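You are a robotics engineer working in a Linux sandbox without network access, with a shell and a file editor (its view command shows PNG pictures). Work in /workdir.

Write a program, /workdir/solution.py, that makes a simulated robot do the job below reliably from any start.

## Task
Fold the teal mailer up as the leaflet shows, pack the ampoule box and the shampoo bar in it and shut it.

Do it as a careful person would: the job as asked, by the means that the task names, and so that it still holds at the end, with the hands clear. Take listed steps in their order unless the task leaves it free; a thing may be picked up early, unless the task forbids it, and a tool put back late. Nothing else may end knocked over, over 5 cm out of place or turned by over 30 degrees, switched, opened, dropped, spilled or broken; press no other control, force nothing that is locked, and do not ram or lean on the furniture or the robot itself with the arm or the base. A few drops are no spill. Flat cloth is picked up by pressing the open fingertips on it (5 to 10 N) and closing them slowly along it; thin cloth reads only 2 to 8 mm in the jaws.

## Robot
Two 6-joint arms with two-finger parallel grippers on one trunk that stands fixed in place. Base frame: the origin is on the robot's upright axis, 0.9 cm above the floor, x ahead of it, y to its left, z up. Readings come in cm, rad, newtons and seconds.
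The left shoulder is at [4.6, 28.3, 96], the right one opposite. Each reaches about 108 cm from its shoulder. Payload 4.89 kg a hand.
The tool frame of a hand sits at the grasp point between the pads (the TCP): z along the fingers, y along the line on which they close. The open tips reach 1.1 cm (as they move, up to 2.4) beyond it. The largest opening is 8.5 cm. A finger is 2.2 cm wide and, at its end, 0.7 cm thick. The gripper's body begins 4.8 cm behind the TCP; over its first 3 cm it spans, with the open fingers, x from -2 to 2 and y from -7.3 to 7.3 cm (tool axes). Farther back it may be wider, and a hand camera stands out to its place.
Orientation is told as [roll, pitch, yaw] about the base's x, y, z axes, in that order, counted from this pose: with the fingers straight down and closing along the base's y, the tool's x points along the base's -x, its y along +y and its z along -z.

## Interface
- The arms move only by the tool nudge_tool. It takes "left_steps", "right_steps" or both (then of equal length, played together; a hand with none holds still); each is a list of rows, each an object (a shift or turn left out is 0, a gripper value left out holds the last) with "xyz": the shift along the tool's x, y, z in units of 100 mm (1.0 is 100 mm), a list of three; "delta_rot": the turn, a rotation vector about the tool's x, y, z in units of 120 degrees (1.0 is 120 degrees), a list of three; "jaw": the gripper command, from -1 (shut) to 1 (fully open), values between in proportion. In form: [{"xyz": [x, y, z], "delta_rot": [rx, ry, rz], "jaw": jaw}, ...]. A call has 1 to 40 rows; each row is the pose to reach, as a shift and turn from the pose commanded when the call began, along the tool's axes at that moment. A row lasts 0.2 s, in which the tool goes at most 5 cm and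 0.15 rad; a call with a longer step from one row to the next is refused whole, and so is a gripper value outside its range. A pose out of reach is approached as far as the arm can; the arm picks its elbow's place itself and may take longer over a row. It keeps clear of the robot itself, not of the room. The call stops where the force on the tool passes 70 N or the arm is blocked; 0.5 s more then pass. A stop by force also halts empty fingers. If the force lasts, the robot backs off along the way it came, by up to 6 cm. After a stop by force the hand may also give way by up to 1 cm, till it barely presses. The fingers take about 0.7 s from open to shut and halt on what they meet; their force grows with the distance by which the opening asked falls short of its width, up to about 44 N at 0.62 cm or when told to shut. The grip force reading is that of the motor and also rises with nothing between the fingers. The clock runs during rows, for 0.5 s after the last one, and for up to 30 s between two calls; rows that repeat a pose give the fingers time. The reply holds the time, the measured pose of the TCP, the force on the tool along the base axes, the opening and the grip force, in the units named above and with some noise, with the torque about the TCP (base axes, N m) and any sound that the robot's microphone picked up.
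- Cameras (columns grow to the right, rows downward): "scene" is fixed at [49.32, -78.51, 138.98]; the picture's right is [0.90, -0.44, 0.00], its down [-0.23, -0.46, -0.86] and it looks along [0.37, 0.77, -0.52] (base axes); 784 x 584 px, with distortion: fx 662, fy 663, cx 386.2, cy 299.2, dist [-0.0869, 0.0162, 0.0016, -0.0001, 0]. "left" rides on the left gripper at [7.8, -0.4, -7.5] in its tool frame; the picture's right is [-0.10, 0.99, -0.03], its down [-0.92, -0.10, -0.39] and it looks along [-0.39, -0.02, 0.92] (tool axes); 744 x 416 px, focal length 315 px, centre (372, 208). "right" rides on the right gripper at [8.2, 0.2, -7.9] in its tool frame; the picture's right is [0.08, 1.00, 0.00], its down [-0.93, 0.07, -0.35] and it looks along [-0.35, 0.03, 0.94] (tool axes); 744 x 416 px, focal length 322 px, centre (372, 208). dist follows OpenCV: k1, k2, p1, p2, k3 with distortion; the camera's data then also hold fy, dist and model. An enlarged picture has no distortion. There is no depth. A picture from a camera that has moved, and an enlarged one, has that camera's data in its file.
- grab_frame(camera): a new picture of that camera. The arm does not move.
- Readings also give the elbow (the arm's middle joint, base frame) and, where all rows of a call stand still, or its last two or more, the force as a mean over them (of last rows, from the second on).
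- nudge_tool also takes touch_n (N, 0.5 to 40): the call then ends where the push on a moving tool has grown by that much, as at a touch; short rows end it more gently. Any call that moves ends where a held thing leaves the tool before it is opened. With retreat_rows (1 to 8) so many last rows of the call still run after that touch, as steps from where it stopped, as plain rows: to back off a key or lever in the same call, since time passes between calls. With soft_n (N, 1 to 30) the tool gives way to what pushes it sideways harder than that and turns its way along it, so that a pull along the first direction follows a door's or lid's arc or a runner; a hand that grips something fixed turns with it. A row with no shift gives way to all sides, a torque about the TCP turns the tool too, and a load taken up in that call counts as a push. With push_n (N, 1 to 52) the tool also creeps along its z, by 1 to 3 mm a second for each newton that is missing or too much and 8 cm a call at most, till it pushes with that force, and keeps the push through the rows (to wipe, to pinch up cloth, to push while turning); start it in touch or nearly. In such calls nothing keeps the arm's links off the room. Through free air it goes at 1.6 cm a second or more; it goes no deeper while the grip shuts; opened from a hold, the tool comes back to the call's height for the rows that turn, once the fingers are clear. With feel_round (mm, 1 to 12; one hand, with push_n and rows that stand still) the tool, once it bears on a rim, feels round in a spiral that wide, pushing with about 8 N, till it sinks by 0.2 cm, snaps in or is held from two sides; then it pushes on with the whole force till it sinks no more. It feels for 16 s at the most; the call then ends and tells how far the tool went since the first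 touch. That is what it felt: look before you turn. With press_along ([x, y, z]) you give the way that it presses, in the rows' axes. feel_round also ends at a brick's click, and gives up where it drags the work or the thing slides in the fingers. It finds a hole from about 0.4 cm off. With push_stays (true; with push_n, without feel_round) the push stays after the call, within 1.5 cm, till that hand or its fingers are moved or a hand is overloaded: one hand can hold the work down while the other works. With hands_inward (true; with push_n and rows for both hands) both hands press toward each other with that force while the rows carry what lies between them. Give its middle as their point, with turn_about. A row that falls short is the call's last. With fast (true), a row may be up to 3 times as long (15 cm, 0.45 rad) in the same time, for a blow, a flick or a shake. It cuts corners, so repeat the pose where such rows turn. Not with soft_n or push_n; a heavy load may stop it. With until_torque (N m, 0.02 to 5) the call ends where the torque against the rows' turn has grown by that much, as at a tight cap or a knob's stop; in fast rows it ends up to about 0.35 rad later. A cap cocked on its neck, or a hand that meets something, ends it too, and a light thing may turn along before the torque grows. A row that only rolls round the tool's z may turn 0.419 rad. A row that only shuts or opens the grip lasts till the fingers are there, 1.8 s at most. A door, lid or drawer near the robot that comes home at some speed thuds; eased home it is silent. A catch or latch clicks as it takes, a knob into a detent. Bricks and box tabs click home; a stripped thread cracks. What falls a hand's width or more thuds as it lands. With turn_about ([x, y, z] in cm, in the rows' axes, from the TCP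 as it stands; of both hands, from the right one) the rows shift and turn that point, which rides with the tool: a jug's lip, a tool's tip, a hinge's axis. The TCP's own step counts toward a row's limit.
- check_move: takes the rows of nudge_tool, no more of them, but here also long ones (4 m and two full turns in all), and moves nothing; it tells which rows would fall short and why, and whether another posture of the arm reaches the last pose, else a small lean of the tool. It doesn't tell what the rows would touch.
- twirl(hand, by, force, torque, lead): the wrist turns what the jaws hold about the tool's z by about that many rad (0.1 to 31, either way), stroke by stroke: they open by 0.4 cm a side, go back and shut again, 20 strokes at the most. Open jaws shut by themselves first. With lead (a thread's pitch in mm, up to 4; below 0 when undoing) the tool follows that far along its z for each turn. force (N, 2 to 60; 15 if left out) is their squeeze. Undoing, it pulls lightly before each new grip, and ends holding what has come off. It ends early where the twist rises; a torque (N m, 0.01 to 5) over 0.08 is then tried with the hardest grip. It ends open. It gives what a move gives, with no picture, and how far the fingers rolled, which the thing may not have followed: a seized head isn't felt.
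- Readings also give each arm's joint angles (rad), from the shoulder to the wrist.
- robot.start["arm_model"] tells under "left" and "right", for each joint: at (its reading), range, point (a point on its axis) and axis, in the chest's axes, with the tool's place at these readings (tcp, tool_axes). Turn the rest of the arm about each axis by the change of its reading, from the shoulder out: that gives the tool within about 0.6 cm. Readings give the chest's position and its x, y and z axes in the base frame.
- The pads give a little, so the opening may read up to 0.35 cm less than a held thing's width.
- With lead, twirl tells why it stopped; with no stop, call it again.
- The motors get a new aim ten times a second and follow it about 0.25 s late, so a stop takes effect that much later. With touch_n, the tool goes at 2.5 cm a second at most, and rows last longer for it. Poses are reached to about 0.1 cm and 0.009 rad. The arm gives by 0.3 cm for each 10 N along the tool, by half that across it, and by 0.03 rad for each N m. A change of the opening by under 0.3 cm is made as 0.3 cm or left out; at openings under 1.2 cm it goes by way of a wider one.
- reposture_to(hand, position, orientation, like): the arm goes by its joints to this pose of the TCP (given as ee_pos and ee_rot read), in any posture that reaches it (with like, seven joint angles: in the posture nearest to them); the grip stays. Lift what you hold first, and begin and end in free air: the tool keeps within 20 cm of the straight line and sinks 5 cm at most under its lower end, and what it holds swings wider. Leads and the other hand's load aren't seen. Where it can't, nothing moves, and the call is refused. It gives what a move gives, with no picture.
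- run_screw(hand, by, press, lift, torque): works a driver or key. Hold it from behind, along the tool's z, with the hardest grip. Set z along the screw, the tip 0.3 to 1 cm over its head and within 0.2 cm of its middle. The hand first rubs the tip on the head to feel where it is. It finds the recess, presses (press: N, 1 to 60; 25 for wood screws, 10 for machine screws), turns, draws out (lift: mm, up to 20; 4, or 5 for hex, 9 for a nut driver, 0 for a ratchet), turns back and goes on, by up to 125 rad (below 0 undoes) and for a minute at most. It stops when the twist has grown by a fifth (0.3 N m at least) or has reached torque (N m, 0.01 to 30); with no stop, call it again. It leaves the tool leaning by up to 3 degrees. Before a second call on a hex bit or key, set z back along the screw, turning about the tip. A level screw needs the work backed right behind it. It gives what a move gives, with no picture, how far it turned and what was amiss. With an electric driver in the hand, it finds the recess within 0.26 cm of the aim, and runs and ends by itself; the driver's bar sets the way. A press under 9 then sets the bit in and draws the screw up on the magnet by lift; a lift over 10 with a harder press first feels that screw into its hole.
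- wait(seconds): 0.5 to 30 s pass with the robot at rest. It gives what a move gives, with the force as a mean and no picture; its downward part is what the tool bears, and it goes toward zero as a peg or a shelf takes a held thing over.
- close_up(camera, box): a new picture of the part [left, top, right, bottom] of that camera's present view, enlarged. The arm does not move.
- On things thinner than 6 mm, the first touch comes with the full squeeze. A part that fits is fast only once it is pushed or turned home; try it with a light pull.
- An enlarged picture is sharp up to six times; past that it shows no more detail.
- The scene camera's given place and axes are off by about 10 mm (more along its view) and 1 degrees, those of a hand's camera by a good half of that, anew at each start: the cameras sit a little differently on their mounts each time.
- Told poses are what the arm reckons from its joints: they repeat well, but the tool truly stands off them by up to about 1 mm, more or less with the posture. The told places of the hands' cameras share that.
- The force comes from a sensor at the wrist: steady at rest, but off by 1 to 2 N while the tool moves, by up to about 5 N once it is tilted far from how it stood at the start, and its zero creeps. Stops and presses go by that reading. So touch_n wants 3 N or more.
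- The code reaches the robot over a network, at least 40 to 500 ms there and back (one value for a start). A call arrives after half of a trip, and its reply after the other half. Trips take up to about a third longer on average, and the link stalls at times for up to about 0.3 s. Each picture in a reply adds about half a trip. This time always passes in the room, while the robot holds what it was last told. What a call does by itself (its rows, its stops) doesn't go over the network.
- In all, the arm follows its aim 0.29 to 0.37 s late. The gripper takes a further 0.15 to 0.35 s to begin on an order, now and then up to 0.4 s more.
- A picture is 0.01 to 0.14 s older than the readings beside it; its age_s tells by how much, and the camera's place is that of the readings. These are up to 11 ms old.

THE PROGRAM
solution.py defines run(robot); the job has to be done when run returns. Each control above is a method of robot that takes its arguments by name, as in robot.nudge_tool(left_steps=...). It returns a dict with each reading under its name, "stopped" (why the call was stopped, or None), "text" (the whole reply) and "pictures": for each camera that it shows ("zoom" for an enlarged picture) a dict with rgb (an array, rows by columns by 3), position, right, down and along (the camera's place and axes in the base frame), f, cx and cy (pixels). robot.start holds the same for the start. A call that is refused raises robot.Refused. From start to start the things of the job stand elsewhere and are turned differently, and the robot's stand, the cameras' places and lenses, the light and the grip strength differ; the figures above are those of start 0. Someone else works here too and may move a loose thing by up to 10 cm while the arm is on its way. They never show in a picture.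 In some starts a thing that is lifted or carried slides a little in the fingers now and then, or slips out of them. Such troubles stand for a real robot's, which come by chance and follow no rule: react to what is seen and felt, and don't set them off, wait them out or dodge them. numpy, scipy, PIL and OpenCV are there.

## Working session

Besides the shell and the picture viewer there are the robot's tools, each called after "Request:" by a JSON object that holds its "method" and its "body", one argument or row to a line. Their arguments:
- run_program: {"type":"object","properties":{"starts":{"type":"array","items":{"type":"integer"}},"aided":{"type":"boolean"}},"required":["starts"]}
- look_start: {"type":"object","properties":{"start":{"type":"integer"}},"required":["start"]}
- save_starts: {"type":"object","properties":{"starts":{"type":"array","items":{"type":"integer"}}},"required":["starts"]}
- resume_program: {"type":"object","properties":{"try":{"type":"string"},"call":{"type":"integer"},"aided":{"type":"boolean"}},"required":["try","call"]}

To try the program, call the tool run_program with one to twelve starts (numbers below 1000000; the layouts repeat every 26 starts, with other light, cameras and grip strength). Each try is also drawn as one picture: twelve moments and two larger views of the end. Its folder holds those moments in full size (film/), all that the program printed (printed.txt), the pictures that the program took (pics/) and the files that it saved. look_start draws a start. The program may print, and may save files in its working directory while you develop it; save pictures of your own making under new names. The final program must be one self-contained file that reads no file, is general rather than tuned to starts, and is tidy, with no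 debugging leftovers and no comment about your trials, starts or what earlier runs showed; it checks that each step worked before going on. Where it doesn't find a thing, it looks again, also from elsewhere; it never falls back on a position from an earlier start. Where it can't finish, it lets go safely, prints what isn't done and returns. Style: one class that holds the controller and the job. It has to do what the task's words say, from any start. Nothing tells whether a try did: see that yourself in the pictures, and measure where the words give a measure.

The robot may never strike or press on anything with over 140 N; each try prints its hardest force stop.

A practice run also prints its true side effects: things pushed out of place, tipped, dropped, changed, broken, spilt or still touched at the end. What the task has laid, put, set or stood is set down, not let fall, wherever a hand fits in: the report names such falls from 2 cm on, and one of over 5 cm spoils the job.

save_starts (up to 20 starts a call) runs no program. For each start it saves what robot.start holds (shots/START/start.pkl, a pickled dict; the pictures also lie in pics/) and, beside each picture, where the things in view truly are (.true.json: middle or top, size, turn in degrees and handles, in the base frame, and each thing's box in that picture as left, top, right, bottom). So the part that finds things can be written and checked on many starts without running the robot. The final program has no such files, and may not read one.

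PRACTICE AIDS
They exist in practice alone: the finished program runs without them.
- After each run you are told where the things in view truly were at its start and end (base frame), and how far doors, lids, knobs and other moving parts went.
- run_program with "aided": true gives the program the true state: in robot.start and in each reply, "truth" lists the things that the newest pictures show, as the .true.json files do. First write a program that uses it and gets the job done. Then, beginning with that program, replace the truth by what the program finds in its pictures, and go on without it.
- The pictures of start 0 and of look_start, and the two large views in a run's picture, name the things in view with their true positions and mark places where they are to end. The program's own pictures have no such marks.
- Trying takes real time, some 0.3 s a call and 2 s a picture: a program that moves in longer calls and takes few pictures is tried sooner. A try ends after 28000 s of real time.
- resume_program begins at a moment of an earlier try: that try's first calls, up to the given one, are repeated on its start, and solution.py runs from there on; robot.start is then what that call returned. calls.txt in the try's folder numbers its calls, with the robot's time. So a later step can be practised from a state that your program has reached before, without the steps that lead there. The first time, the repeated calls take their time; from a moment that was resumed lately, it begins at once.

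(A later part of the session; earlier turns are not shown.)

```bash
cd /workdir && cat src/f_sides.py src/g_lid.py src/dev.py dry.py build.py sm
```

```text
    # ------------------------------------------------------------ the side walls

    def strip_edge(self, side):
        length, _, height = self.size
        return np.array([-0.4, side * (length / 2 + 2 * height + 0.44), 0])

    def roll_pose(self, side, outer, top, inner, inside, outside):
        """The pose and opening that put one finger tip on the inner wall and one on the outer, so far from their rim."""
        length, _, height = self.size
        folds = strip_folds(side, outer, top, inner)
        on_inner = apply(self.panel(("inner", side), folds), (-0.5, side * (length / 2 + height + 0.68 + inside), -CARD / 2))
        on_outer = apply(self.panel(("outer", side), folds), (-0.5, side * (length / 2 + height - outside), -CARD / 2))
        chord = on_outer - on_inner
        opening = np.linalg.norm(chord)
        axes = turn(X, -side * min(50, np.degrees(np.arctan2(-chord[2], side * chord[1])))) @ tool_axes(0.1 * X - Z, -X)
        return tip_pose(on_inner + side * axes[:, 1] * opening / 2, axes, opening), opening

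    def seat_pose(self, side, gap, rise=0.0, lean=0.0):
        """The fingers astride the double wall, pitched so that the palm's edge is just over its rim."""
        length, _, height = self.size
        tip = np.array([2.0, side * (length / 2 + CARD / 2 - gap / 2), max(height - 4.6, 2.4) + rise])
        return tip_pose(tip, turn(X, -side * lean) @ tool_axes(0.53 * X - Z, -X))

    def raise_side(self, side, force):
        """Lift a side strip by its edge and push its outer wall up against the ears."""
        inner, edge = ("inner", side), self.strip_edge(side)
        stages = [(0, 59, 1.2, 5), (2, 60, 1.4, 18), (12, 58, 1.6, 25), (35, 52, 2.0, 25), (60, 48, 2.4, 22), (92, 45, 2.6, 15)]
        path = [self.flank_pose(inner, edge, strip_folds(side, outer, 0.35 * roll, 0.65 * roll), overlap, lean)
                for outer, roll, overlap, lean in between(stages, 3)]
        if apply(self.panel(inner), edge)[2] < 2:
            self.lift_edge(side, inner, edge, self.size[2], force, 58)
        else:
            path[0] = self.flank_pose(inner, edge, {}, 1.2, 30)
            self.travel(side, self.base @ pose(2 * side * Y) @ path[0], opening=0.0)
        self.work(side, *path, step=1.2, rest=10)
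        self.note("raised")
        self.work(side, *path[:8:-1], pose(3 * side * Y + Z) @ path[8])
        self.look(side, strip_folds(side, 48, 15, 10))

    def roll_side(self, side):
        """Roll the inner wall over the ears, between the open finger tips."""
        stages = [(25, 15, 10, 4.0, 2.0), (50, 30, 20, 3.8, 2.0), (75, 50, 25, 3.6, 2.0), (91, 62, 28, 3.2, 2.2),
                  (91, 80, 40, 3.0, 2.8), (90, 85, 65, 4.6, 4.4)]
        curled = (self.folds["top", side] + self.folds["inner", side]) / 2 - 5
        for number, stage in enumerate(np.maximum(between(stages, 2), (0, curled, curled, 0, 0))):
            goal, opening = self.roll_pose(side, *stage)
            if number == 0:
                self.travel(side, self.base @ goal, opening=opening)
            else:
                self.work(side, goal, opening=opening, step=0.8, rest=1)
        self.note("rolled")

    def seat_side(self, side):
        """Pinch the double wall together and press its rim with the palm; True if the tabs click."""
        self.clicks = 0
        for opening, rise, lean in ((3.2, 0, -2), (2.2, 0, 0), (1.3, 0.1, 5), (0, 0.2, 9), (0, 0.3, 12), (0, 0.2, 5), (0, 0, 0)):
            goal = self.seat_pose(side, max(self.opening(side) - 0.5, opening, 0.95), rise, lean)
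            self.work(side, goal, opening=opening, step=0.5, swing=3, rest=4)
        self.note("pinched %.2f" % self.opening(side))
        for opening, force in ((0.0, 48), (1.05, 44), (2.0, 44)) if 0.6 < self.opening(side) < 1.5 else ():
            self.follow(side, [], rest=16, opening=opening, push_n=force, press_along=(-goal[2, :3]).tolist())
            self.note("seated %s %s" % (self.clicks, apply(np.linalg.inv(self.base) @ self.tool(side), TIP * Z).round(2)))
        self.move(side, self.shifted(side, 0.8 * Z), step=0.4, opening=3.0 if self.clicks else 6.0, rest=3)
        self.move(side, backed(self.aim[side], 8))
        return self.clicks > 0

    def fold_side(self, side, attempt):
        """Stand a side's outer wall up, roll the inner wall over and lock its tabs in the bottom."""
        outer, seat = ("outer", side), self.seat_pose(side, 1.0)
        poses = [self.edge_pose(outer, self.strip_edge(side)), self.roll_pose(side, 25, 15, 10, 4.0, 2.0)[0],
                 self.roll_pose(side, 90, 85, 65, 4.6, 4.4)[0], seat, backed(seat, 8)]
        self.prepare(side, poses, *self.bottom_hold(-side), inside=[(-3, side * self.size[0] / 2, 0)])
        if self.folds.get(outer, 0) < 30:
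            self.raise_side(side, 13 + 2 * attempt)
        if self.folds[outer] < 30:
            return False
        self.roll_side(side)
        folds = strip_folds(side, 90, 90, 90) if self.seat_side(side) else strip_folds(side, 52, 50, 50)
        self.folds.update(folds)
        self.step_back(side)
        self.look(side, {} if self.clicks else folds)
        if self.folds[outer] > 84 - 6 * bool(self.clicks):
            self.locked.update({(name, side): 90 for name in ("outer", "top", "inner", "front ear", "back ear")}, front=88.5, back=88.5)
            self.folds.update(self.locked)
        return outer in self.locked

    # ------------------------------------------------------------ the lid

    def footprint(self):
        length, width, _ = self.size
        return [(x * (width / 2 + 1.2), y * (length / 2 + 1.2), 0) for x in (-1, 1) for y in (-1, 1)]

    def wing_push_pose(self, side, fold, gap=0.0):
        length, width, height = self.size
        place = self.panel(("wing", side), {("wing", side): fold})
        point = apply(place, (1.07 * width + height, side * (length / 2 + height - 3.4), -CARD / 2 - gap))
        swing = turn(Z, side * np.interp(fold, (0, 60, 165), (-20, 10, 60)))
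        return pushing_pose(point, -place[:3, 2], swing @ tool_axes(-Z - side * Y, -X))

    def fold_wing(self, side, attempt):
        """Push a wing almost flat on the lid, so that it springs back to a right angle."""
        wing = "wing", side
        start = self.folds.get(wing, 0)
        first = self.wing_push_pose(side, start, 1.5)
        path = [self.wing_push_pose(side, fold) for fold in sweep(start, 168 + 4 * attempt, 8)]
        self.prepare(side, [first, *path[::-4]], *self.rim_hold(-side), inside=self.footprint())
        self.push_through(side, [backed(first, 4), first], path, 5, 13)
        self.move(side, backed(self.aim[side], 3))
        self.folds[wing] = 90
        self.step_back(side)
        self.look(side, {wing: 90, "lid": self.folds["lid"]})
        return self.folds[wing] > 83

    def crease_flap(self, side, attempt):
        """Take the flap from above and bend it forward while the lid leans back, out of the packing's way."""
        _, width, height = self.size
        hold = tip_pose(np.array([1.5 * width + 2 * height - 4.2, side * 1.5, 0]), tool_axes(-X, side * Y))
        stages = [(self.folds["lid"], self.folds["flap"]), (-30, 62), (-60 - 5 * attempt, 125), (-31, 72)]
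        path = [self.panel("flap", {"lid": lid, "flap": flap}) @ hold for lid, flap in between(stages, 8)]
        before, release = backed(path[0], 6), backed(path[-1], 6)
        self.prepare(side, [before, *path[::4], release], *self.rim_hold(-side), inside=self.footprint())
        self.pinch(side, before, path[0], 4.0)
        self.work(side, *path[:17], step=1.5, swing=5)
        self.wait(5)
        self.note("bent")
        self.work(side, *path[17:], step=1.5, swing=5)
        self.folds.update(lid=-31, flap=72)
        self.grip(side, 3.0)
        self.work(side, release)
        self.step_back(side)
        self.look(side, {"lid": -31, "flap": 72})
        return self.folds["flap"] > 55 and self.folds["lid"] < -22

    def wedge_pose(self, side, lid, flap, on_lid, tilt, opening=None):
        """The pose and opening that put one finger tip on the lid and, unless the opening is given, the other on the flap."""
        _, width, height = self.size
        lid, flap = (self.panel(name, {"lid": lid, "flap": flap}) for name in ("lid", "flap"))
        crease = np.array([1.5 * width + height - 0.35, side * 2.5, -CARD / 2])
        back, across = apply(lid, crease - on_lid * X), turn(Y, -tilt) @ -X
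        depth = (back - apply(flap, crease)) @ flap[:3, 2]
        opening = opening or depth / max(-across @ flap[:3, 2], depth / FULL_OPENING)
        return tip_pose(back + across * opening / 2, tool_axes(np.cross(across, Y), side * Y), opening), opening

    def shut_lid(self, side, attempt):
        """Swing the lid down with one finger while the other steers the flap inside the front wall, and press it home."""
        swing = [(min(self.folds["lid"] - 10, 30), 60, 1.2, -12), (44, 45, 1.5, -12), (45, 52, 1.8, -12), (45, 80, 2.8, -5),
                 (46, 105, 3.8, 2), (48, 120, 4.2, 8), (60, 116, 4.2, 15), (66, 105, 4.2, 16)]
        press = [(68, 12, 5.3), (70, 8, 6.0), (74, 4, 6.5), (80, 0, 6.5), (87, 0, 6.5)]
        stages = [self.wedge_pose(side, *stage) for stage in [*between(swing[:2], 4)[:-1], *between(swing[1:], 2)]]
        stages += [self.wedge_pose(side, lid, 90, 3.8, tilt, opening) for lid, tilt, opening in press]
        self.prepare(side, [goal for goal, _ in stages[::3]], *self.rim_hold(-side), inside=self.footprint())
        self.travel(side, self.base @ backed(stages[0][0], 3), opening=stages[0][1])
        for goal, opening in stages:
            self.work(side, goal, opening=opening, step=0.8, swing=4, rest=1)
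            self.note("wedge")
            if self.read(side, "force")[2] > 25:
                break
        else:
            self.follow(side, [], rest=25, push_n=14 + 4 * attempt)
        self.note("pressed")
        self.move(side, backed(self.aim[side], 5), step=0.5)
        self.folds.update(lid=90, flap=90)
        self.step_back(side)
        self.step_back(-side)
        self.wait(4)
        views = self.look(side)
        self.folds["lid"] = max(range(91, -40, -3), key=lambda lid: self.cover(views, self.base, {"lid": lid}) + 0.3 * lid)
        return self.folds["lid"] > 86

# ======================= development harness
import sys, pickle, time, base64, copy, traceback
_log=open('log.txt','w'); _looks=open('looks.pkl','wb')
def log(*a): print(*a,file=_log,flush=True)
NAMES={'front wall':'front','back wall':'back','lid':'lid','tuck flap':'flap'}
for _s,_n in HAND.items():
    for _a,_b in (('front ear','front ear'),('back ear','back ear'),('outer wall','outer'),('wall top','top'),('inner wall','inner'),('lid wing','wing')):
        NAMES[f'{_n} {_a}']=(_b,_s)
def short(k): return k if isinstance(k,str) else ('L' if k[1]>0 else 'R')+''.join(w[0] for w in k[0].split())
STAGES='survey handle front back lbe lfe rbe ears sqf square rside lside lwing wings flap ampoule shampoo shut'.split()
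class Spy:
    def __init__(s,r):
        s.r=r; s.Refused=r.Refused; s.start=dict(r.start); s.T={}; s.fresh=[]; s.up(r.start)
    def up(s,r):
        if 'truth' in r:
            s.fresh=[t['name'].replace('teal mailer ','') for t in r['truth']]
            for n,t in zip(s.fresh,r['truth']): s.T[n]=t
    def __getattr__(s,name):
        def f(**kw):
            r=getattr(s.r,name)(**kw); s.up(r)
            if name in('grab_frame','close_up'):
                c=kw['camera']; j=s.job
                pickle.dump(dict(camera=c,zoom=name=='close_up',picture={k:v for k,v in r['pictures']['zoom' if name=='close_up' else c].items() if k!='rgb'},reading={k:v for k,v in j.reading.items() if k not in('pictures','text','truth','arm_model')},
                                 T={n:s.T[n] for n in s.fresh},state=j.state()),_looks); _looks.flush(); j.npic+=1
            if name in('nudge_tool','reposture_to','wait'):
                extra=[l[:150] for l in r['text'].split('\n') if not l.startswith(('time','left_','right_','chest','left joints','right joints')) and 'changed by as much' not in l and ('left the tool' not in l or s.job.load)]
                if extra: log('  NOTE',r['time'],extra)
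            return r
        return f
class Dev(MailerJob):
    def __init__(s,robot,state=None):
        spy=Spy(robot); spy.job=s
        st=pickle.loads(base64.b64decode(state)) if state else {}
        if st:
            spy.T={**st.pop('_T'),**spy.T}; s.robot=spy; s.reading=spy.start; s.__dict__.update({'locked':{},'clicks':0,'load':None,'packed':{},**st}); s.panels=blank_panels(*s.size)
            if 'stage' in st and 'done' not in st: s.done=STAGES.index(s.stage)+1
            if 'locked' not in st:
                for d in HAND:
                    if s.folds.get(('outer',d),0)>80: s.locked.update({(n,d):90 for n in ("outer", "top", "inner", "front ear", "back ear")},front=88.5,back=88.5)
                s.folds.update(s.locked)
        else: super().__init__(spy); s.scam={k:v for k,v in robot.start['pictures']['scene'].items() if k!='rgb'}
        s.npic=0; s.shown={}; s.troubles=RuntimeError,robot.Refused
    def state(s): return {k:v for k,v in s.__dict__.items() if k not in('robot','reading','panels','matches','views','troubles','until')}
    def mark(s,name):
        if ' ' in name:
            s.done=getattr(s,'done',0)+1; name=STAGES[s.done-1]; s.note('== '+name)
            if name=='survey' and s.robot.T: log(s.size.round(2),s.robot.T['teal mailer']['size'])
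        s.reading=s.robot.wait(seconds=.5)
        pickle.dump({**s.state(),'_T':s.robot.T},open(f'mark_{name}.pkl','wb')); log('MARK',name,s.reading['time'])
    def shot(s,size=42,at=None):
        cam=s.scam; P=s.base[:3,3]+[0,0,6] if at is None else at
        d=P-cam['position']; z=d@cam['along']; u=cam['cx']+cam['f']*(d@cam['right'])/z; v=cam['cy']+cam['f']*(d@cam['down'])/z; k=cam['f']*size/z/2
        u=np.clip(u,k,784-k); v=np.clip(v,.75*k,584-.75*k)
        s.robot.close_up(camera='scene',box=[int(max(0,u-k)),int(max(0,v-.75*k)),int(min(784,u+k)),int(min(584,v+.75*k))])
    def note(s,tag,pic=0,block=None):
        if block:
            tag+=f" sh{block.share:.2f} {block.size.round(2)}"
            t=s.robot.T.get('ampoule box' if block.size[0]>9.7 else 'shampoo bar')
            if t: tag+=f" {'' if t['name'] in s.robot.fresh else '~'}true{t['size']} off{apply(np.linalg.inv(block.place),t['centre']).round(2)} yaw{(np.degrees(np.arctan2(block.place[1,0],block.place[0,0]))-t['yaw']+90)%180-90:.1f} tilt{t['tilt']}({np.degrees(np.arccos(min(1,block.place[2,2]))):.0f}) inbox{apply(np.linalg.inv(s.base),t['centre']).round(1)}"
        if 'TROUBLE' in tag: e=sys.exc_info()[1]; tag+=f': {e} '+'<'.join(f.name for f in traceback.extract_tb(e.__traceback__)[:0:-1])
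        if s.base is None: return log(tag)
        if pic: s.shot()
        T=s.robot.T; r=s.reading; txt=f"{r['time']:.0f} #{s.npic} {tag} "+' '.join(f"{h[0].upper()}{np.round(r[h+'_force']).astype(int).tolist()}o{r[h+'_opening']:.1f}".replace(' ','') for h in('left','right') if np.linalg.norm(r[h+'_force'])>3.5)
        if 'teal mailer' in T:
            m=T['teal mailer']; e=-apply(np.linalg.inv(s.base),m['centre']); h=(np.degrees(np.arctan2(s.base[1,0],s.base[0,0]))-m['yaw']-90+180)%360-180
            txt+=f" |{'' if 'teal mailer' in s.robot.fresh else '~'} e({e[0]:.2f},{e[1]:.2f},{e[2]:.2f},{h:.1f})"+(f" tilt{m['tilt']}" if m['tilt'] else '')
            for n,k in NAMES.items():
                if n in s.robot.fresh:
                    v=(T[n]['now'],s.folds.get(k,0)); o=s.shown.get(n,(0,0))
                    if max(abs(v[0]-o[0]),abs(v[1]-o[1]))>1.4: txt+=f" {short(k)}={v[0]:.0f}"+(f"({v[1]:.0f})" if abs(v[1]-o[1])>.01 else ''); s.shown[n]=v
        log(txt)
    def steps(s): return super().steps()[getattr(s,'done',0):getattr(s,'until',99)]
def run(robot): main(Dev(robot,STATE))
"""kinematic dry run from a survey mark: python3 dry.py dir..."""
from offl import *
import sys,time,traceback
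class Dry(MailerJob):
    def __init__(s,d,mark='survey'):
        s.locked={}; s.packed={}; s.load=None
        setstate(s,pickle.load(open(rundir(d)+f'/mark_{mark}.pkl','rb'))); s.op={1:0.,-1:8.5}; s.reading={'text':'click'}; s.msgs=[]; s.rows=0; s.done=STAGES.index(mark)+1; s.until=99; s.troubles=(RuntimeError,); s.T=tools.truth(int(d.split('start')[1])%26); s.trace=[]
    def tool(s,side): return s.aim[side]
    def opening(s,side): return s.op[side]
    def read(s,side,n): return 20 if 'grasp' in n else np.array([0,0,20.])
    def grip(s,side,o): s.op[side]=o; return max(o,.3)
    def wait(s,t): pass
    def mark(s,n): pass
    def look(s,side,bent=None): s.folds.update(bent or {})
    def touch(s,side,shift,force=0): s.aim[side]=s.shifted(side,shift*.45); return True
    def note(s,t,p=0,block=0):
        if t.startswith(('carry','travel')): s.msgs.append(t)
    def follow(s,side,poses,step=3,swing=8,opening=None,**o):
        s.clicks=1
        if s.pressing==side: s.pressing=None
        if opening is not None: s.op[side]=opening
        for t in poses:
            q0,q=arm_inverse(s.chain[side],s.aim[side]),arm_inverse(s.chain[side],t)
            m='UNREACH' if q is None else 'JUMP' if q0 is not None and np.abs(q-q0).max()>1.5 else None
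            if m:
                m+=':'+[f.name for f in traceback.extract_stack() if f.name not in('follow','move','work')][-1]
                if m not in s.msgs[-1:]: s.msgs.append(m)
            s.aim[side]=t; s.trace.append((side,t,s.op[side]))
        return True
    def perform(s,what,step,*a):
        n=len(s.msgs); t=time.time()
        try: step(*a,0)
        except RuntimeError as e: s.msgs.append('EXC '+str(e)+' '+'<'.join(f.name for f in traceback.extract_tb(e.__traceback__)[:0:-1])); return False
        finally:
            if len(s.msgs)>n: s.msgs.insert(n,f'\n   {step.__name__}{a if a else ""} {time.time()-t:.0f}s')
        return True
    def steps(s): return super().steps()[s.done:s.until]
    def sightings(s,name):
        t=s.T[name]; yield SimpleNamespace(colour=None,place=pose(t['centre'],turn(Z,t['yaw'])),size=np.array(t['size']),share=1,neighbours=np.zeros((0,3)))
    def view(s,*a): return SimpleNamespace(tint=np.zeros((9,9,2),'f'),frame=np.eye(4),lens=None,focal=np.ones(2),centre=np.zeros(2))
    def close_view(s,v,p): return v
    def cover(s,*a): return 0
import offl; offl.fit_block=lambda v,b,*a:b; offl.print=lambda *a:0
STAGES='survey handle front back lbe lfe rbe ears sqf square rside lside lwing wings flap ampoule shampoo shut'.split()
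if __name__=='__main__':
  for d in sys.argv[1:]:
    j=Dry(*d.split(':')); j.do_job(); print(d,' | '.join(j.msgs),flush=True)
import sys,glob,base64,re,os
parts=sorted(glob.glob('src/?_*.py'))
src=''.join(open(p).read() for p in parts)
a=sys.argv[1:]
if a and a[0]=='final':
    src=re.sub(r'\n *self\.(note|mark|shot)\(.*','',src)
else:
    state=None
    if len(a)>1:
        d=glob.glob(f'runs/{int(a[1]):03d}_*')[0] if a[1].isdigit() else 'runs/'+a[1]
        state=base64.b64encode(open(f'{d}/mark_{a[2]}.pkl','rb').read()).decode()
        t=[l.split()[2] for l in open(d+'/log.txt') if l.startswith('MARK '+a[2]+' ')][-1]
        print(d,[l.strip() for l in open(d+'/calls.txt') if l.split()[1]==t and 'wait' in l])
    src+=open('src/dev.py').read()+f'\nSTATE={state!r}\n'+open(a[0]).read()
compile(src,'s','exec'); open('solution.py','w').write(src)
#!/bin/bash
# short log: drop looks, marks, wedges
cd /workdir; for d in $(ls -d runs/$1*); do echo "## $d"; grep -v -E "look (0\.[789]|1\.0)|MARK| wedge " $d/log.txt | sed -E 's/ #[0-9]+//; s/ \|~? e\(-?0\.[012][0-9],-?0\.[012][0-9],-?0\.0[0-9],-?0\.[0-9]\)//; s/\b0\././g; s/ +/ /g' | cut -c1-${2:-150}; done
```

```bash
cd /workdir && cat src/a_geom.py
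```

```text
"""Fold a roll-end mailer, pack the ampoule box and the shampoo bar in it and shut it.

Lengths are in cm and angles in degrees. The mailer's own frame sits in the middle of its
bottom: X points to the back wall, Y to the left side wall and Z up. A side is +1 (left) or
-1 (right), and each hand works on the side of the same sign.
"""
import contextlib
import functools
import itertools
import re
from types import SimpleNamespace

import cv2
import numpy as np
from scipy.spatial import cKDTree
from scipy.spatial.transform import Rotation

X, Y, Z = np.eye(3)
LEFT, RIGHT = 1, -1
HAND = {LEFT: "left", RIGHT: "right"}
CAMERAS = ("scene", "left", "right")
FINGERS_DOWN = np.diag([-1.0, 1.0, -1.0])
CARD = 0.28
TIP = 2.4
PALM = 4.8
PAD_HALF_WIDTH = 1.1
PAD_THICKNESS = 0.7
FULL_OPENING = 8.5
ROOM = 2.0
TOUCH_OVERRUN = 0.04
LOW_THINGS = 3
ATTEMPTS = 5
NO_PLACE = "there is no free place on the bench to work on the mailer"
HANDLE = ("back ear", LEFT)


# ---------------------------------------------------------------- geometry

def unit(v):
    v = np.asarray(v, float)
    return v / np.linalg.norm(v)


def sind(angle):
    return np.sin(np.radians(angle))


def cosd(angle):
    return np.cos(np.radians(angle))


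def turn(axis, angle):
    x, y, z = unit(axis)
    k = np.array([[0, -z, y], [z, 0, -x], [-y, x, 0]])
    return np.eye(3) + sind(angle) * k + (1 - cosd(angle)) * k @ k


def rotvec(matrix):
    return Rotation.from_matrix(matrix).as_rotvec()


def pose(position=(0, 0, 0), axes=np.eye(3)):
    t = np.eye(4)
    t[:3, :3], t[:3, 3] = axes, position
    return t


def turn_about(point, axis, angle):
    axes = turn(axis, angle)
    return pose(point - axes @ point, axes)


def apply(t, points):
    return np.asarray(points, float) @ t[:3, :3].T + t[:3, 3]


def blend(a, b, share):
    swing = Rotation.from_rotvec(share * rotvec(a[:3, :3].T @ b[:3, :3])).as_matrix()
    return pose(a[:3, 3] + share * (b[:3, 3] - a[:3, 3]), a[:3, :3] @ swing)


def distance(a, b):
    return np.linalg.norm((a - b)[:3, 3])


def path_length(poses):
    """The length of a way, with ten cm for each radian of turn."""
    return sum(distance(a, b) + 7 * np.linalg.norm((b - a)[:3, :3]) for a, b in zip(poses, poses[1:]))


def sweep(start, end, step):
    return np.linspace(start, end, int(np.ceil(abs(end - start) / step)) + 1)


def between(stages, parts):
    """The stages with evenly spread ones put in between."""
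    stages = np.array(stages, float)
    return np.vstack([np.linspace(a, b, parts, endpoint=False) for a, b in zip(stages, stages[1:])] + [stages[-1]])


def tool_axes(along, camera_side):
    """Axes of a tool whose fingers point `along`, with its camera toward `camera_side`."""
    z = unit(along)
    x = unit(camera_side - z * (camera_side @ z))
    return np.column_stack([x, np.cross(z, x), z])


def leaning(toward, lean):
    """Axes of a tool that points down, with its body and its camera leaning to one side."""
    return tool_axes(-cosd(lean) * Z - sind(lean) * toward, toward)


def tip_reach(opening):
    """How far the finger tips stand beyond the TCP at this opening."""
    return np.sqrt(5.75 ** 2 - (opening / 2 - 0.55) ** 2) - 3.32


def tip_pose(tip, axes, opening=0.0):
    return pose(tip - axes[:, 2] * tip_reach(opening), axes)


def holding_pose(x, y, toward, lean, opening):
    """The pose in which the finger tips stand on flat card."""
    return tip_pose(np.array([x, y, CARD / 2 + PAD_HALF_WIDTH * sind(lean)]), leaning(toward, lean), opening)


def grip_pose(size, grip, lean, pitch=0.0):
    """A hand across a block, near one end; with a pitch, that end is raised while the other stays on the ground."""
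    length, width, height = size
    raised = turn_about(np.array([-grip.end * length / 2, 0, -height / 2]), -grip.end * Y, pitch)
    axes = leaning(grip.end * X, lean) @ turn(Z, grip.roll)
    return tip_pose(apply(raised, (grip.end * (length / 2 - 2.6), 0, height / 2 - 0.6)) + 0.6 * cosd(grip.lean) * axes[:, 2], axes, width)


def finger_corners():
    """Corners of the shut fingers in the tool's frame."""
    outline = [(1.1, 0.7, TIP), (0.7, 1.3, 1.8), (1.1, 0.7, -1.35), (0.7, 1.3, -1.0)]
    return np.array([(i * x, k * y, z) for x, y, z in outline for i in (-1, 1) for k in (-1, 1)])


def pushing_pose(point, normal, axes):
    """The pose in which the shut fingers' leading corner meets a face at this point."""
    corners = finger_corners()[:8] @ axes.T
    middle = corners[:4].mean(axis=0)
    return pose(point - middle + normal * (middle @ normal - (corners @ normal).min()), axes)


def backed(t, length):
    return t @ pose(-length * Z)


def hand_bars(opening):
    """Half a hand as rounded bars: both ends in the tool's y and z, the radius, and the span in x."""
    h, tip = opening / 2, tip_reach(opening)
    knuckle, elbow = (h + 2.5, tip - 5.0), (5.6 + 0.26 * h, -6.4 - 0.5 * h)
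    return [((h + 0.35, tip - 0.35), (h + 0.35, tip - 3.4), 0.35, -1.1, 1.1),
            ((h + 0.9, tip - 1.0), (h + 0.9, tip - 3.4), 0.4, -0.7, 0.7),
            ((h + 1.1, tip - 3.8), knuckle, 0.6, -1.4, 1.4),
            (knuckle, elbow, 0.6, -1.4, 1.4),
            (elbow, (3.0, -8.0), 0.6, -1.4, 1.4),
            ((h + 1.1, tip - 4.2), (1.3, -7.0), 0.6, -2.0, 2.0),
            ((0.0, -6.9), (1.9, -6.9), 2.0, -2.0, 2.0),
            ((0.0, -12.0), (0.0, -30.0), 3.8, -3.8, 3.8),
            ((0.0, -10.0), (0.0, -11.0), 1.7, -5.4, -3.1),
            ((0.0, -9.9), (0.3, -9.9), 1.9, 3.1, 9.8)]


def hand_parts(opening):
    """Points on the outside of each part of a hand, in the tool's frame."""
    rim = np.c_[cosd(np.arange(0, 360, 45)), sind(np.arange(0, 360, 45))]
    parts = []
    for start, end, radius, low, high in hand_bars(opening):
        spine = np.linspace(start, end, 2 + int(abs(end[1] - start[1]) / 4))
        flat = (spine[:, None] + radius * rim).reshape(-1, 2)
        parts += [np.vstack([np.c_[np.full(len(flat), x), flat * (mirror, 1)] for x in (low, high)]) for mirror in (1, -1)]
    return parts


@functools.lru_cache(maxsize=64)
def hand_shape(opening):
    return np.vstack(hand_parts(opening))


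def hand_points(tool, opening):
    return apply(tool, hand_shape(round(opening, 1)))


def hand_gap(tool, opening, points):
    """The distance of each point from a hand."""
    local = (points - tool[:3, 3]) @ tool[:3, :3]
    x, y, z = local[:, 0], np.abs(local[:, 1]), local[:, 2]
    gap = np.full(len(points), np.inf)
    for (y0, z0), (y1, z1), radius, low, high in hand_bars(opening):
        dy, dz = y1 - y0, z1 - z0
        share = np.clip(((y - y0) * dy + (z - z0) * dz) / (dy * dy + dz * dz), 0, 1)
        across = np.hypot(y - y0 - share * dy, z - z0 - share * dz) - radius
        along = np.maximum(low - x, x - high)
        gap = np.minimum(gap, np.hypot(across.clip(0), along.clip(0)) + np.maximum(across, along).clip(None, 0))
    return gap


# ---------------------------------------------------------------- the blank

def blank_panels(length, width, height):
    """The die cut, flat: name -> (parent, point on the crease, way the panel runs, outline)."""
    a, b, h = width / 2, length / 2, height
    ear_y, wing_y, flap_y = b - 0.33, b - 1.12, b - 1.66
    lid_x = a + h
    flap_x = lid_x + width - 0.35
    ear, wing, flap = 0.45 * width + 0.05, h - 0.98, h - 0.68
    tall = h - 0.27

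    def both(half):
        return half + [(x, -y) for x, y in half[::-1]]

    corner = [(flap_x + flap - 2 + 2 * sind(t), flap_y - 2 + 2 * cosd(t)) for t in (0, 30, 60, 90)]
    panels = {
        "base": (None, 0 * X, X, both([(-a, b), (a, b)])),
        "front": ("base", -a * X, -X, both([(-a - h, ear_y), (-a, ear_y)])),
        "back": ("base", a * X, X, both([(a, ear_y), (lid_x, ear_y)])),
        "lid": ("back", lid_x * X, X, both([(lid_x, wing_y), (flap_x, wing_y)])),
        "flap": ("lid", flap_x * X, X, both([(flap_x, flap_y)] + corner)),
    }
    ear_cut = [(0.27, 0), (0.27, ear), (0.75 * tall, ear), (tall - 0.16, ear / 2), (tall, 0)]
    wing_cut = [(0.028, 0), (0.042, 0.2), (0.085, 0.39), (0.16, 0.57), (0.27, 0.76),
                (0.435, 1), (0.705, 1), (0.895, 0)]
    for s in (LEFT, RIGHT):
        rim, roll = b + h, b + h + 0.68
        foot = roll + h - 0.24
        for wall, way in (("front", -1), ("back", 1)):
            panels[wall + " ear", s] = (wall, s * ear_y * Y, s * Y,
                                        [(way * (a + u), s * (ear_y + v)) for u, v in ear_cut])
        for name, parent, y0, y1, x0, x1 in (("outer", "base", b, rim, a + 0.12, a + 0.12),
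                                             ("top", "outer", rim, roll, a - 0.3, a - 0.3),
                                             ("inner", "top", roll, foot, a - 0.3, a - 0.6)):
            outline = [(-x0, s * y0), (x0, s * y0), (x1, s * y1), (-x1, s * y1)]
            panels[name, s] = (parent if name == "outer" else (parent, s), s * y0 * Y, s * Y, outline)
        panels["wing", s] = ("lid", s * wing_y * Y, s * Y,
                             [(lid_x + u * width, s * (wing_y + v * wing)) for u, v in wing_cut])
    return {name: (parent, crease, way, np.c_[outline, np.zeros(len(outline))])
            for name, (parent, crease, way, outline) in panels.items()}


def panel_poses(panels, base, folds):
    """For each panel, the map from the flat blank to the base frame."""
    poses = {"base": base}
    for name, (parent, crease, way, _) in panels.items():
        if parent is not None:
            poses[name] = poses[parent] @ turn_about(crease, (way[1], -way[0], 0), folds.get(name, 0.0))
    return poses


def strip_folds(side, outer, top, inner):
    return {("outer", side): outer, ("top", side): top, ("inner", side): inner}


def panel_points(outline, spacing):
    """Points along the edge and over the face of a flat panel."""
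    edge = np.vstack([np.linspace(p, q, int(np.linalg.norm(q - p) / spacing) + 2)
                      for p, q in zip(outline, np.roll(outline, 1, axis=0))])
    middle = outline.mean(axis=0)
    return np.vstack([middle + share * (edge[::skip] - middle) for share, skip in ((1, 1), (0.7, 2), (0.35, 3))])


# ---------------------------------------------------------------- the arms

def arm_chain(model, chest):
    joints = [0, 1, 3, 4, 5, 6]
    chain = {key: np.array(model[key], float)[joints] for key in ("at", "range", "point", "axis")}
    chain["point"] += chest
    chain["axis"] /= np.linalg.norm(chain["axis"], axis=1)[:, None]
    chain["tool"] = pose(np.add(model["tcp"], chest), np.array(model["tool_axes"]).T)
    return chain


def arm_forward(chain, joints):
    """The tool's pose, and a point on each joint's axis with that axis."""
    turns = Rotation.from_rotvec(chain["axis"] * (joints - chain["at"])[:, None]).as_matrix()
    t, points, axes = np.eye(4), [], []
    for point, axis, axes_turn in zip(chain["point"], chain["axis"], turns):
        points.append(apply(t, point))
        axes.append(t[:3, :3] @ axis)
        t = t @ pose(point - axes_turn @ point, axes_turn)
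    return t @ chain["tool"], np.array(points), np.array(axes)


def arm_spine(chain, joints):
    """Points along the middle of an arm's links."""
    tool, points, _ = arm_forward(chain, joints)
    return between([*points[1:5], points[5] - 10 * tool[:3, 2], points[5]], 8)


def arm_inverse(chain, target):
    """Joint angles for a pose, with the elbow and the wrist as at the start; else None."""
    base, shoulder, elbow, wrist, hub, flange = chain["point"]
    across = chain["axis"][1]
    upper, fore = (np.linalg.norm(np.cross(d, across)) for d in (elbow - shoulder, wrist - elbow))
    offset = (hub - base) @ across
    along = target[:3, 2]
    centre = target[:3, 3] - along * ((chain["tool"][:3, 3] - hub) @ chain["tool"][:3, 2]) - base
    span = np.hypot(*centre[:2])
    if span < abs(offset) + 5:
        return None
    heading = np.arctan2(centre[1], centre[0]) - np.arcsin(offset / span)
    ahead = np.array([np.cos(heading), np.sin(heading), 0])
    side = np.cross(Z, ahead)
    link = np.cross(along, side)
    if np.linalg.norm(link) < 0.12:
        return None
    link = unit(link)
    to_wrist = centre - link * abs((flange - hub) @ chain["axis"][4])
    out, up = to_wrist @ ahead, to_wrist[2]
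    bend_cos = (out ** 2 + up ** 2 - upper ** 2 - fore ** 2) / (2 * upper * fore)
    if not -0.95 < bend_cos < 0.975:
        return None
    bend = np.arccos(bend_cos)
    lift = np.arctan2(out, up) - np.arctan2(fore * np.sin(bend), upper + fore * bend_cos)
    low = chain["range"][3, 0]
    pitch = (lift + bend + np.arctan2(link[2], link @ ahead) - low) % (2 * np.pi) + low
    mirror = chain["axis"][0, 2]
    swing = np.arccos(mirror * along @ side)
    joints = np.array([mirror * heading, lift, bend, pitch, swing, 0.0])
    reached, _, axes = arm_forward(chain, joints)
    joints[5] = rotvec(target[:3, :3] @ reached[:3, :3].T) @ axes[5]
    inside = (joints > chain["range"][:, 0] + 0.02) & (joints < chain["range"][:, 1] - 0.02)
    return joints if inside.all() else None
```

```bash
cd /workdir && cat src/b_vision.py; cat offl.py
```

```text
# ---------------------------------------------------------------- pictures

def tint_of(rgb):
    """Green and blue against red, which shadows hardly change."""
    return np.log((rgb[..., 1:] + 4) / (rgb[..., :1] + 4))


def teal(tint):
    return np.minimum(tint[..., 0], 0.8 * tint[..., 1]) - 0.45


def green(tint):
    return np.minimum(tint[..., 0] - tint[..., 1], tint[..., 0]) - 0.4


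def brown(tint):
    return np.minimum(-1.8 * tint[..., 1] - 0.45, 1 - 5 * tint[..., 0])


GOODS = {"ampoule box": (brown, (11.0, 4.2, 2.0)), "shampoo bar": (green, (8.5, 4.6, 2.2))}


def bare_wood(view):
    """Where a view shows the bench; white paper has much the same tint, but is brighter."""
    alike = (np.abs(cv2.blur(view.tint, (3, 3))) < (0.06, 0.09)).all(axis=-1) & (view.hidden == 0)
    bright = view.rgb.sum(axis=-1)
    usual = np.median(bright[alike]) if alike.any() else 0
    return np.float32(cv2.medianBlur(np.uint8(alike & (bright < 1.3 * usual)), 5))


def told_frame(picture):
    return pose(picture["position"], np.column_stack([picture[key] for key in ("right", "down", "along")]))


def project(view, points, frame=None):
    frame = view.frame if frame is None else frame
    local = (points - frame[:3, 3]) @ frame[:3, :3]
    depth = np.maximum(local[..., 2], 0.5)
    x, y = local[..., 0] / depth, local[..., 1] / depth
    if view.lens is not None:
        k1, k2, p1, p2, k3 = view.lens
        r2 = np.minimum(x * x + y * y, 1.5)
        gain = 1 + r2 * (k1 + r2 * (k2 + r2 * k3)) + 2 * (p1 * y + p2 * x)
        x, y = x * gain + p2 * r2, y * gain + p1 * r2
    return np.stack([x, y], axis=-1) * view.focal + view.centre


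def on_level(view, pixel, level):
    """The point at this height that a pixel shows."""
    flat = (np.asarray(pixel, float) - view.centre) / view.focal
    if view.lens is not None:
        flat = cv2.undistortPoints(flat.reshape(1, 1, 2), np.eye(3), np.array(view.lens, float)).ravel()
    ray = view.frame[:3, :3] @ (*flat, 1)
    return view.frame[:3, 3] + ray * (level - view.frame[2, 3]) / min(ray[2], -0.01)


def sample(image, pixels, outside=0.0):
    pixels = np.clip(pixels, -9, 9999).astype(np.float32)
    values = cv2.remap(image, pixels.reshape(len(pixels), -1, 2), None, cv2.INTER_LINEAR, borderValue=(outside,) * 4)
    return values.reshape(pixels.shape[:-1] + image.shape[2:])


def paint(image, pixels, rim=0):
    """Fill the hull of the pixels, and so many more around it."""
    hull = cv2.convexHull(np.int32(np.round(pixels)))
    cv2.fillConvexPoly(image, hull, 1)
    cv2.polylines(image, [hull], True, 1, 2 * rim + 1)


def ahead_of(view, polygon):
    """The part of a polygon that lies before the camera."""
    depth = (polygon - view.frame[:3, 3]) @ view.frame[:3, 2] - 1
    if (depth > 0).all():
        return polygon
    kept = []
    for p, q, a, b in zip(polygon, np.roll(polygon, -1, axis=0), depth, np.roll(depth, -1)):
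        kept += [p] * int(a > 0) + ([p + (q - p) * a / (a - b)] if a * b < 0 else [])
    return np.array(kept)


def silhouette(view, polygons):
    covered = np.zeros(view.votes.shape, np.uint8)
    for polygon in polygons:
        polygon = ahead_of(view, polygon)
        if len(polygon):
            cv2.fillConvexPoly(covered, np.int32(project(view, polygon) * 8), 1, shift=4)
    return covered


def stray(view, polygons):
    """What share of the teal that hangs together with the polygons lies outside of them."""
    covered = cv2.dilate(silhouette(view, polygons), np.ones((7, 7))) > 0
    patches = cv2.connectedComponents(np.uint8(view.votes > 0))[1]
    attached = np.isin(patches, patches[covered]) & (patches > 0)
    return (attached & ~covered).sum() / (attached.sum() + 300)


def overlap(views, polygons):
    """The sum of the views' votes that the polygons cover."""
    total = 0.0
    for view in views:
        covered = silhouette(view, polygons)
        scale = np.linalg.norm(polygons[0].mean(axis=0) - view.frame[:3, 3]) / view.focal[0]
        total += scale * cv2.mean(view.votes, covered)[0] * cv2.countNonZero(covered)
    return total


def climb(score, start, steps, rounds=3):
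    """A local best of a score, by ever shorter steps in each of its arguments."""
    best, value = np.array(start, float), score(start)
    for moves in (np.diag(steps) / 2 ** i for i in range(rounds)):
        better = True
        while better:
            better = False
            for move in np.vstack([moves, -moves]):
                while (tried := score(best + move)) > value:
                    best, value, better = best + move, tried, True
    return best, value


def blobs(mask, count):
    """The middles of the largest patches of a mask."""
    _, _, stats, middles = cv2.connectedComponentsWithStats(mask.astype(np.uint8))
    return [middles[i] for i in 1 + np.argsort(-stats[1:, 4])[:count] if stats[i, 4] > 40]


def edge_normals(view, points, along, outward):
    pixels = project(view, points)
    run = project(view, points + 0.05 * along) - pixels
    normals = run[:, ::-1] * (1, -1) / (np.linalg.norm(run, axis=1)[:, None] + 1e-9)
    sense = np.sign(((project(view, points + 0.05 * outward) - pixels) * normals).sum(axis=1))
    return pixels, normals * sense[:, None]


def find_edges(view, pixels, normals, colour, reach):
    """Search `reach` pixels along the normals for where a colour ends: the pixels, and which were found."""
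    span = int(reach.max()) + 5
    offsets = np.arange(-span, span + 1)
    line = pixels[:, None] + offsets[:, None] * normals[:, None]
    rgb, hidden = sample(view.rgb, line), sample(view.hidden, line, 1.0) > 0
    level = np.clip(colour(tint_of(rgb) - view.wood), -0.3, 0.3)
    inside, outside = (level[:, :-6] + level[:, 1:-5]) / 2, np.minimum(level[:, 4:-2], level[:, 5:-1])
    usable = (inside > 0) & (outside < 0) & ~hidden[:, :-6] & ~hidden[:, 6:]
    strength = usable * (inside - outside) * (1 - (offsets[3:-3] / (reach[:, None] + 2)) ** 2)
    rows, at = np.arange(len(pixels)), strength.argmax(axis=1)
    near = rgb[rows[:, None], at[:, None] + np.arange(7)]
    contrast = near[:, 0] - near[:, 5]
    share = np.einsum("nkc,nc->nk", near[:, :6] - near[:, 5:6], contrast) / ((contrast ** 2).sum(axis=1) + 1)[:, None]
    offset = offsets[at] - 0.5 + share.clip(0, 1).sum(axis=1)
    return pixels + offset[:, None] * normals, strength[rows, at] > 0.1


def rim_samples(panels, counts):
    """Points along the rims of all panels, flat: their panel's number, place, way along and way out."""
    rows = []
    for number, (*_, outline) in enumerate(panels.values()):
        for p, q, count in zip(outline, np.roll(outline, 1, axis=0), counts[number]):
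            along = unit(q - p)
            outward = np.array([along[1], -along[0], 0])
            outward *= np.sign(outward @ (p - outline.mean(axis=0)))
            rows += [(number, p + (i + 0.5) / count * (q - p), along, outward) for i in range(count)]
    return [np.array(column) for column in zip(*rows)]


def rim_counts(panels):
    return [np.int32(np.linalg.norm(outline - np.roll(outline, 1, axis=0), axis=1) / 0.6) for *_, outline in panels.values()]


def first_face(panels, poses, eye, targets):
    """For the ray to each target the number of the panel that it meets first; -1 for none or a cut edge."""
    nearest, met = np.full(len(targets), np.inf), np.full(len(targets), -1)
    for number, (name, (_, _, _, outline)) in enumerate(panels.items()):
        _, middles, _, normals = rim_samples({name: panels[name]}, [[1] * len(outline)])
        creases = [(crease, way) for other, (parent, crease, way, _) in panels.items() if parent and name in (other, parent)]
        covered = [any(abs((middle - crease) @ way) < 0.01 for crease, way in creases) for middle in middles] + [True] * 2
        middles, normals = np.vstack([middles, CARD / 2 * Z, -CARD / 2 * Z]), np.vstack([normals, Z, -Z])
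        origin = apply(np.linalg.inv(poses[name]), eye)
        rate = (targets - eye) @ poses[name][:3, :3] @ normals.T + 1e-12
        time = ((middles - origin) * normals).sum(axis=1) / rate
        entries = np.where(rate < 0, time, 0)
        entry = entries.max(axis=1)
        hit = (entry < np.where(rate > 0, time, np.inf).min(axis=1)) & (entry < nearest)
        nearest[hit], met[hit] = entry[hit], np.where(np.array(covered)[entries.argmax(axis=1)], number, -1)[hit]
    return met


def placed(poses, numbers, points, shift=1.0):
    """Flat points, or with no shift directions, each taken along by its own panel."""
    maps = np.array(list(poses.values()))[numbers]
    return np.einsum("nij,nj->ni", maps[:, :3, :3], points) + shift * maps[:, :3, 3]


def match_card(view, panels, poses, rims, reach):
    """Find the edges of teal that the card should show, up to `reach` cm from where they are expected."""
    eye = view.frame[:3, 3]
    numbers, flat, along, outward = rims
    middle, up = placed(poses, numbers, flat), placed(poses, numbers, 0 * flat + Z, 0)
    facing = ((eye - middle) * up).sum(axis=1) / np.linalg.norm(eye - middle, axis=1)
    faces = np.sign(facing)[:, None] * CARD / 2
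    points = middle + faces * up
    pixels, normals = edge_normals(view, points, placed(poses, numbers, along, 0), placed(poses, numbers, outward, 0))
    pixel_size = (points - eye) @ view.frame[:3, 2] / view.focal[0]
    across = normals @ view.frame[:3, :2].T * pixel_size[:, None]
    inner, outer = first_face(panels, poses, eye, np.vstack([points - 2 * across, points + 2 * across])).reshape(2, -1)
    shown = np.flatnonzero((inner == numbers) & (outer < 0) & (np.abs(facing) > 0.1) & (pixel_size > 0.01)
                           & (sample(view.hidden, pixels, 1.0) == 0))
    if not len(shown):
        return None
    found, good = find_edges(view, pixels[shown], normals[shown], teal, np.minimum(reach / pixel_size[shown], 40))
    kept = shown[good]
    return SimpleNamespace(view=view, index=kept, faces=faces[kept] * Z, pixels=found[good], normals=normals[kept],
                           pixel_size=pixel_size[kept], expected=numbers[shown])


def edge_misses(match, points, frame=None):
    """How far, in cm, the points lie off the edges that were found for them."""
    return ((project(match.view, points, frame) - match.pixels) * match.normals).sum(axis=1) * match.pixel_size


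def settle(misses, start, spread, tolerance):
    """The values, each within about its spread of zero, that make most of the misses small."""
    values = np.array(start, float)
    now = misses(values)
    slopes = np.column_stack([(misses(values + step) - now) / 1e-3 for step in 1e-3 * np.eye(len(values))])
    change = 0 * values
    for limit in tolerance * np.array([4, 2, 1, 1, 1]):
        weights = 1 / (1 + ((now + slopes @ change) / limit) ** 2) ** 2 / 0.2 ** 2
        stiffness = slopes.T * weights @ slopes + np.diag(1 / spread ** 2)
        change = -np.linalg.solve(stiffness, slopes.T @ (weights * now) + values / spread ** 2)
    return values + change, np.sqrt(np.diag(np.linalg.inv(stiffness)))


def small_pose(values):
    return pose(values[:3], Rotation.from_rotvec(np.radians(values[3:])).as_matrix())


def level_pose(x, y, z, heading):
    return pose((x, y, z), turn(Z, heading))


def block_faces(place, size):
    square = np.array([(1, 1, 1), (1, -1, 1), (-1, -1, 1), (-1, 1, 1)]) / 2
    return [apply(place, np.roll(square * (1, 1, way), axis, axis=1) * size) for axis in range(3) for way in (1, -1)]


def block_gap(place, size, points):
    beyond = np.abs(apply(np.linalg.inv(place), points)) - size / 2
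    return np.linalg.norm(beyond.clip(0), axis=1) + beyond.max(axis=1).clip(None, 0)


def match_block(view, colour, place, size, reach):
    """Find the edges that a block's outline should show, up to `reach` cm from where they are expected."""
    eye, rows = apply(np.linalg.inv(place), view.frame[:3, 3]) / size, []
    for number, (seen, unseen) in enumerate(itertools.permutations((X, Y, Z, -X, -Y, -Z), 2)):
        along = np.cross(seen, unseen)
        if along.any() and eye @ seen > 0.5 > eye @ unseen:
            rows += [(number, (seen + unseen) / 2 + share * along, along, unseen)
                     for share in np.linspace(-0.35, 0.35, 3 + int(abs(along @ size)))]
    numbers, shares, along, outward = map(np.array, zip(*rows))
    points = apply(place, shares * size)
    pixels, normals = edge_normals(view, points, along @ place[:3, :3].T, outward @ place[:3, :3].T)
    pixel_size = ((points - view.frame[:3, 3]) @ view.frame[:3, 2]).clip(1) / view.focal[0]
    found, good = find_edges(view, pixels, normals, colour, np.minimum(reach / pixel_size, 40))
    return SimpleNamespace(view=view, shares=shares[good], pixels=found[good], normals=normals[good], pixel_size=pixel_size[good],
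                           expected=max((sample(view.hidden, pixels, 1.0) == 0).sum(), 0.6 * len(points)))


def fit_block(views, block, spread, reaches=(1.5, 1, 0.5, 0.3, 0.3)):
    """A block's place and size, each within its spread, by its outline in the views; `share` tells how well it fits."""
    def state(values):
        return pose(values[:3]) @ block.place @ small_pose(np.r_[0, 0, 0, values[3:6]]), block.size + values[6:]

    def misses(values):
        place, size = state(values)
        return np.concatenate([edge_misses(m, apply(place, m.shares * size)) for m in matches])

    values = np.zeros(9)
    for reach in reaches:
        matches = [match_block(view, block.colour, *state(values), reach) for view in views]
        values, _ = settle(misses, values, np.maximum(spread, 0.001), reach / 2.5)
    place, size = state(values)
    share = (np.abs(misses(values)) < 0.13).sum() / sum(m.expected for m in matches)
    return SimpleNamespace(colour=block.colour, place=place, size=size, share=share)


def find_block(view, colour, size, spot):
    """The block that best fits a patch of its colour, lying flat or on its side."""
    view.votes = np.float32(np.where(colour(view.tint) > 0, 1, -0.05) * (1 - view.hidden))[::2, ::2].copy()
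    fits = []
    for size in np.take(size, [(0, 1, 2), (0, 2, 1)]):
        def place(values):
            return level_pose(*values[:2], spot[2] + size[2] / 2 - 1.2, values[2])

        best, _ = max((climb(lambda values: overlap([view], block_faces(place(values), size)), (*spot[:2], heading), (2, 2, 16))
                       for heading in (0, 45, 90, 135)), key=lambda pair: pair[1])
        block = SimpleNamespace(colour=colour, place=place(best), size=size)
        fits.append(fit_block([view], block, np.r_[2, 2, 0.5, 2, 2, 15, 0.025 * size + 0.03]))
    return fits[int(fits[1].share > fits[0].share + 0.1)]


def dividing_line(cells, votes):
    """A frame on the line that has the best votes just beyond it, and the worst ones just before it."""
    def best_at(heading):
        bins = np.int32(2 * cells @ turn(Z, heading) @ X + 200)
        step = np.convolve(np.bincount(bins, votes), np.repeat([1, -1], 16), "same")
        return step.max(), heading, (step.argmax() - 200) / 2

    _, heading, depth = max(map(best_at, np.arange(-45, 45, 0.5)))
    return level_pose(depth / cosd(heading), 0, cells[0, 2], heading)


def hull_points(heights):
    """Points on the outside of a height map. Views from aside make a wide, flat thing into a mound: those are levelled."""
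    def within(mask, core, rim):
        return cv2.dilate(cv2.erode(np.uint8(mask), np.ones((core, core))), np.ones((rim, rim))) > 0

    taken = ~within(~within(heights > 0, 3, 3), 5, 5)
    heights = taken * np.where(within(taken, 7, 17) & ~within(heights > 20, 7, 13), LOW_THINGS, heights)
    levels = np.arange(heights.max() + 1)
    lowest = cv2.erode(heights, np.ones((3, 3)))
    return np.argwhere((lowest[..., None] <= levels) & (levels <= heights[..., None]) & taken[..., None])
import numpy as np, pickle, glob
src=''.join(open(p).read() for p in sorted(glob.glob('src/?_*.py')))
src=src.replace("    return joints if inside.all() else None","    global LASTQ; LASTQ=joints\n    return joints if inside.all() else None")
exec(src)
import tools
class FR:
    Refused=KeyError
    def __init__(s,n): s.start=tools.start(n)
def job(n):
    j=MailerJob(FR(n)); T=tools.truth(n); m=T['teal mailer']
    j.size=np.array([m['size'][0],m['size'][1],m['size'][1]*.62]); j.panels=blank_panels(*j.size)
    j.base=pose(m['centre'],turn(Z,m['yaw']+90)); return j
def marked(run,name,n=4):
    j=job(n); st=pickle.load(open(glob.glob(f'runs/{run:03d}_*')[0]+f'/mark_{name}.pkl','rb')); st.pop('chain',None)
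    j.__dict__.update(st); j.panels=blank_panels(*j.size); return j
def gaps(j,t,opening=0,folds=None,lim=1.0):
    po=panel_poses(j.panels,j.base,{**j.folds,**(folds or {})}); o={}
    for n,p in j.panels.items():
        g=hand_gap(t,opening,apply(po[n],panel_points(p[3],.3))).min()-CARD/2
        if g<lim: o[n]=round(g,1)
    g=np.mgrid[-25:25:.7,-25:25:.7].reshape(2,-1).T+t[:2,3]; g=np.c_[g,np.full(len(g),j.base[2,3]-CARD/2)]
    g=hand_gap(t,opening,g).min()
    if g<lim: o['table']=round(g,1)
    return {k:float(v) for k,v in o.items()}

def draw(j,views,path='view/m.png',cols=3,w=620):
    ims=[]
    for v in views:
        im=(255*(v.rgb/255)**.7).astype(np.uint8); im[v.hidden>0,0]=110; im=im[...,::-1].copy()
        po=panel_poses(j.panels,j.base,j.folds)
        for n,p in j.panels.items():
            q=ahead_of(v,apply(po[n],p[3]))
            if len(q): cv2.polylines(im,[np.int32(project(v,q)*16)],True,(0,255,255),1,cv2.LINE_AA,4)
        for m in getattr(j,'matches',[]):
            if m.view is v:
                for p in m.pixels: cv2.circle(im,tuple(np.int32(p*16)),20,(0,0,255),-1,cv2.LINE_AA,4)
        ims.append(cv2.resize(im,(w,int(w*im.shape[0]/im.shape[1])),interpolation=cv2.INTER_AREA))
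    rows=[]
    for i in range(0,len(ims),cols):
        h=max(m.shape[0] for m in ims[i:i+cols]); r=np.hstack([np.pad(m,((0,h-m.shape[0]),(0,0),(0,0))) for m in ims[i:i+cols]]); rows.append(np.pad(r,((0,0),(0,w*cols-r.shape[1]),(0,0))))
    cv2.imwrite(path,np.vstack(rows))
def heading(B): return np.degrees(np.arctan2(B[1,0],B[0,0]))

def looks(d):
    out=[]; f=open(d+'/looks.pkl','rb')
    pics=[p for p in sorted(glob.glob(d+'/pics/*.png'),key=lambda p:int(p.split('/')[-1].split('_')[0])) if not p.split('/')[-1].startswith('000_')]
    try:
        while 1: out.append(pickle.load(f))
    except EOFError: pass
    if out and 'zoom' not in out[0]: pics=[p for p in pics if not p.endswith('zoom.png')]
    for l,p in zip(out,pics): l['path']=p
    return out
def rundir(r): return glob.glob(f'runs/{r:03d}_*')[0] if isinstance(r,int) else 'runs/'+r
def setstate(j,st):
    j.__dict__.update({k:v for k,v in st.items() if k!='_T'}); j.panels=blank_panels(*j.size)
def replay(d,mark=None):
    d=rundir(d); j=MailerJob(FR(4))
    if mark: st=pickle.load(open(d+f'/mark_{mark}.pkl','rb')); setstate(j,st); j.T=st['_T']
    return j,looks(d)
def asview(j,l):
    j.reading=l['reading']; return j.view(l['camera'],{**l['picture'],'rgb':tools.loadpic(l['path'])['rgb']})
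class Got(Exception): pass
def needs_of(j,step,*a):
    def f(needs,inside=(),outside=()): raise Got(needs,inside,outside)
    j.arrange=f
    try: step(*a,0)
    except Got as g: return g.args
    finally: del j.arrange
```

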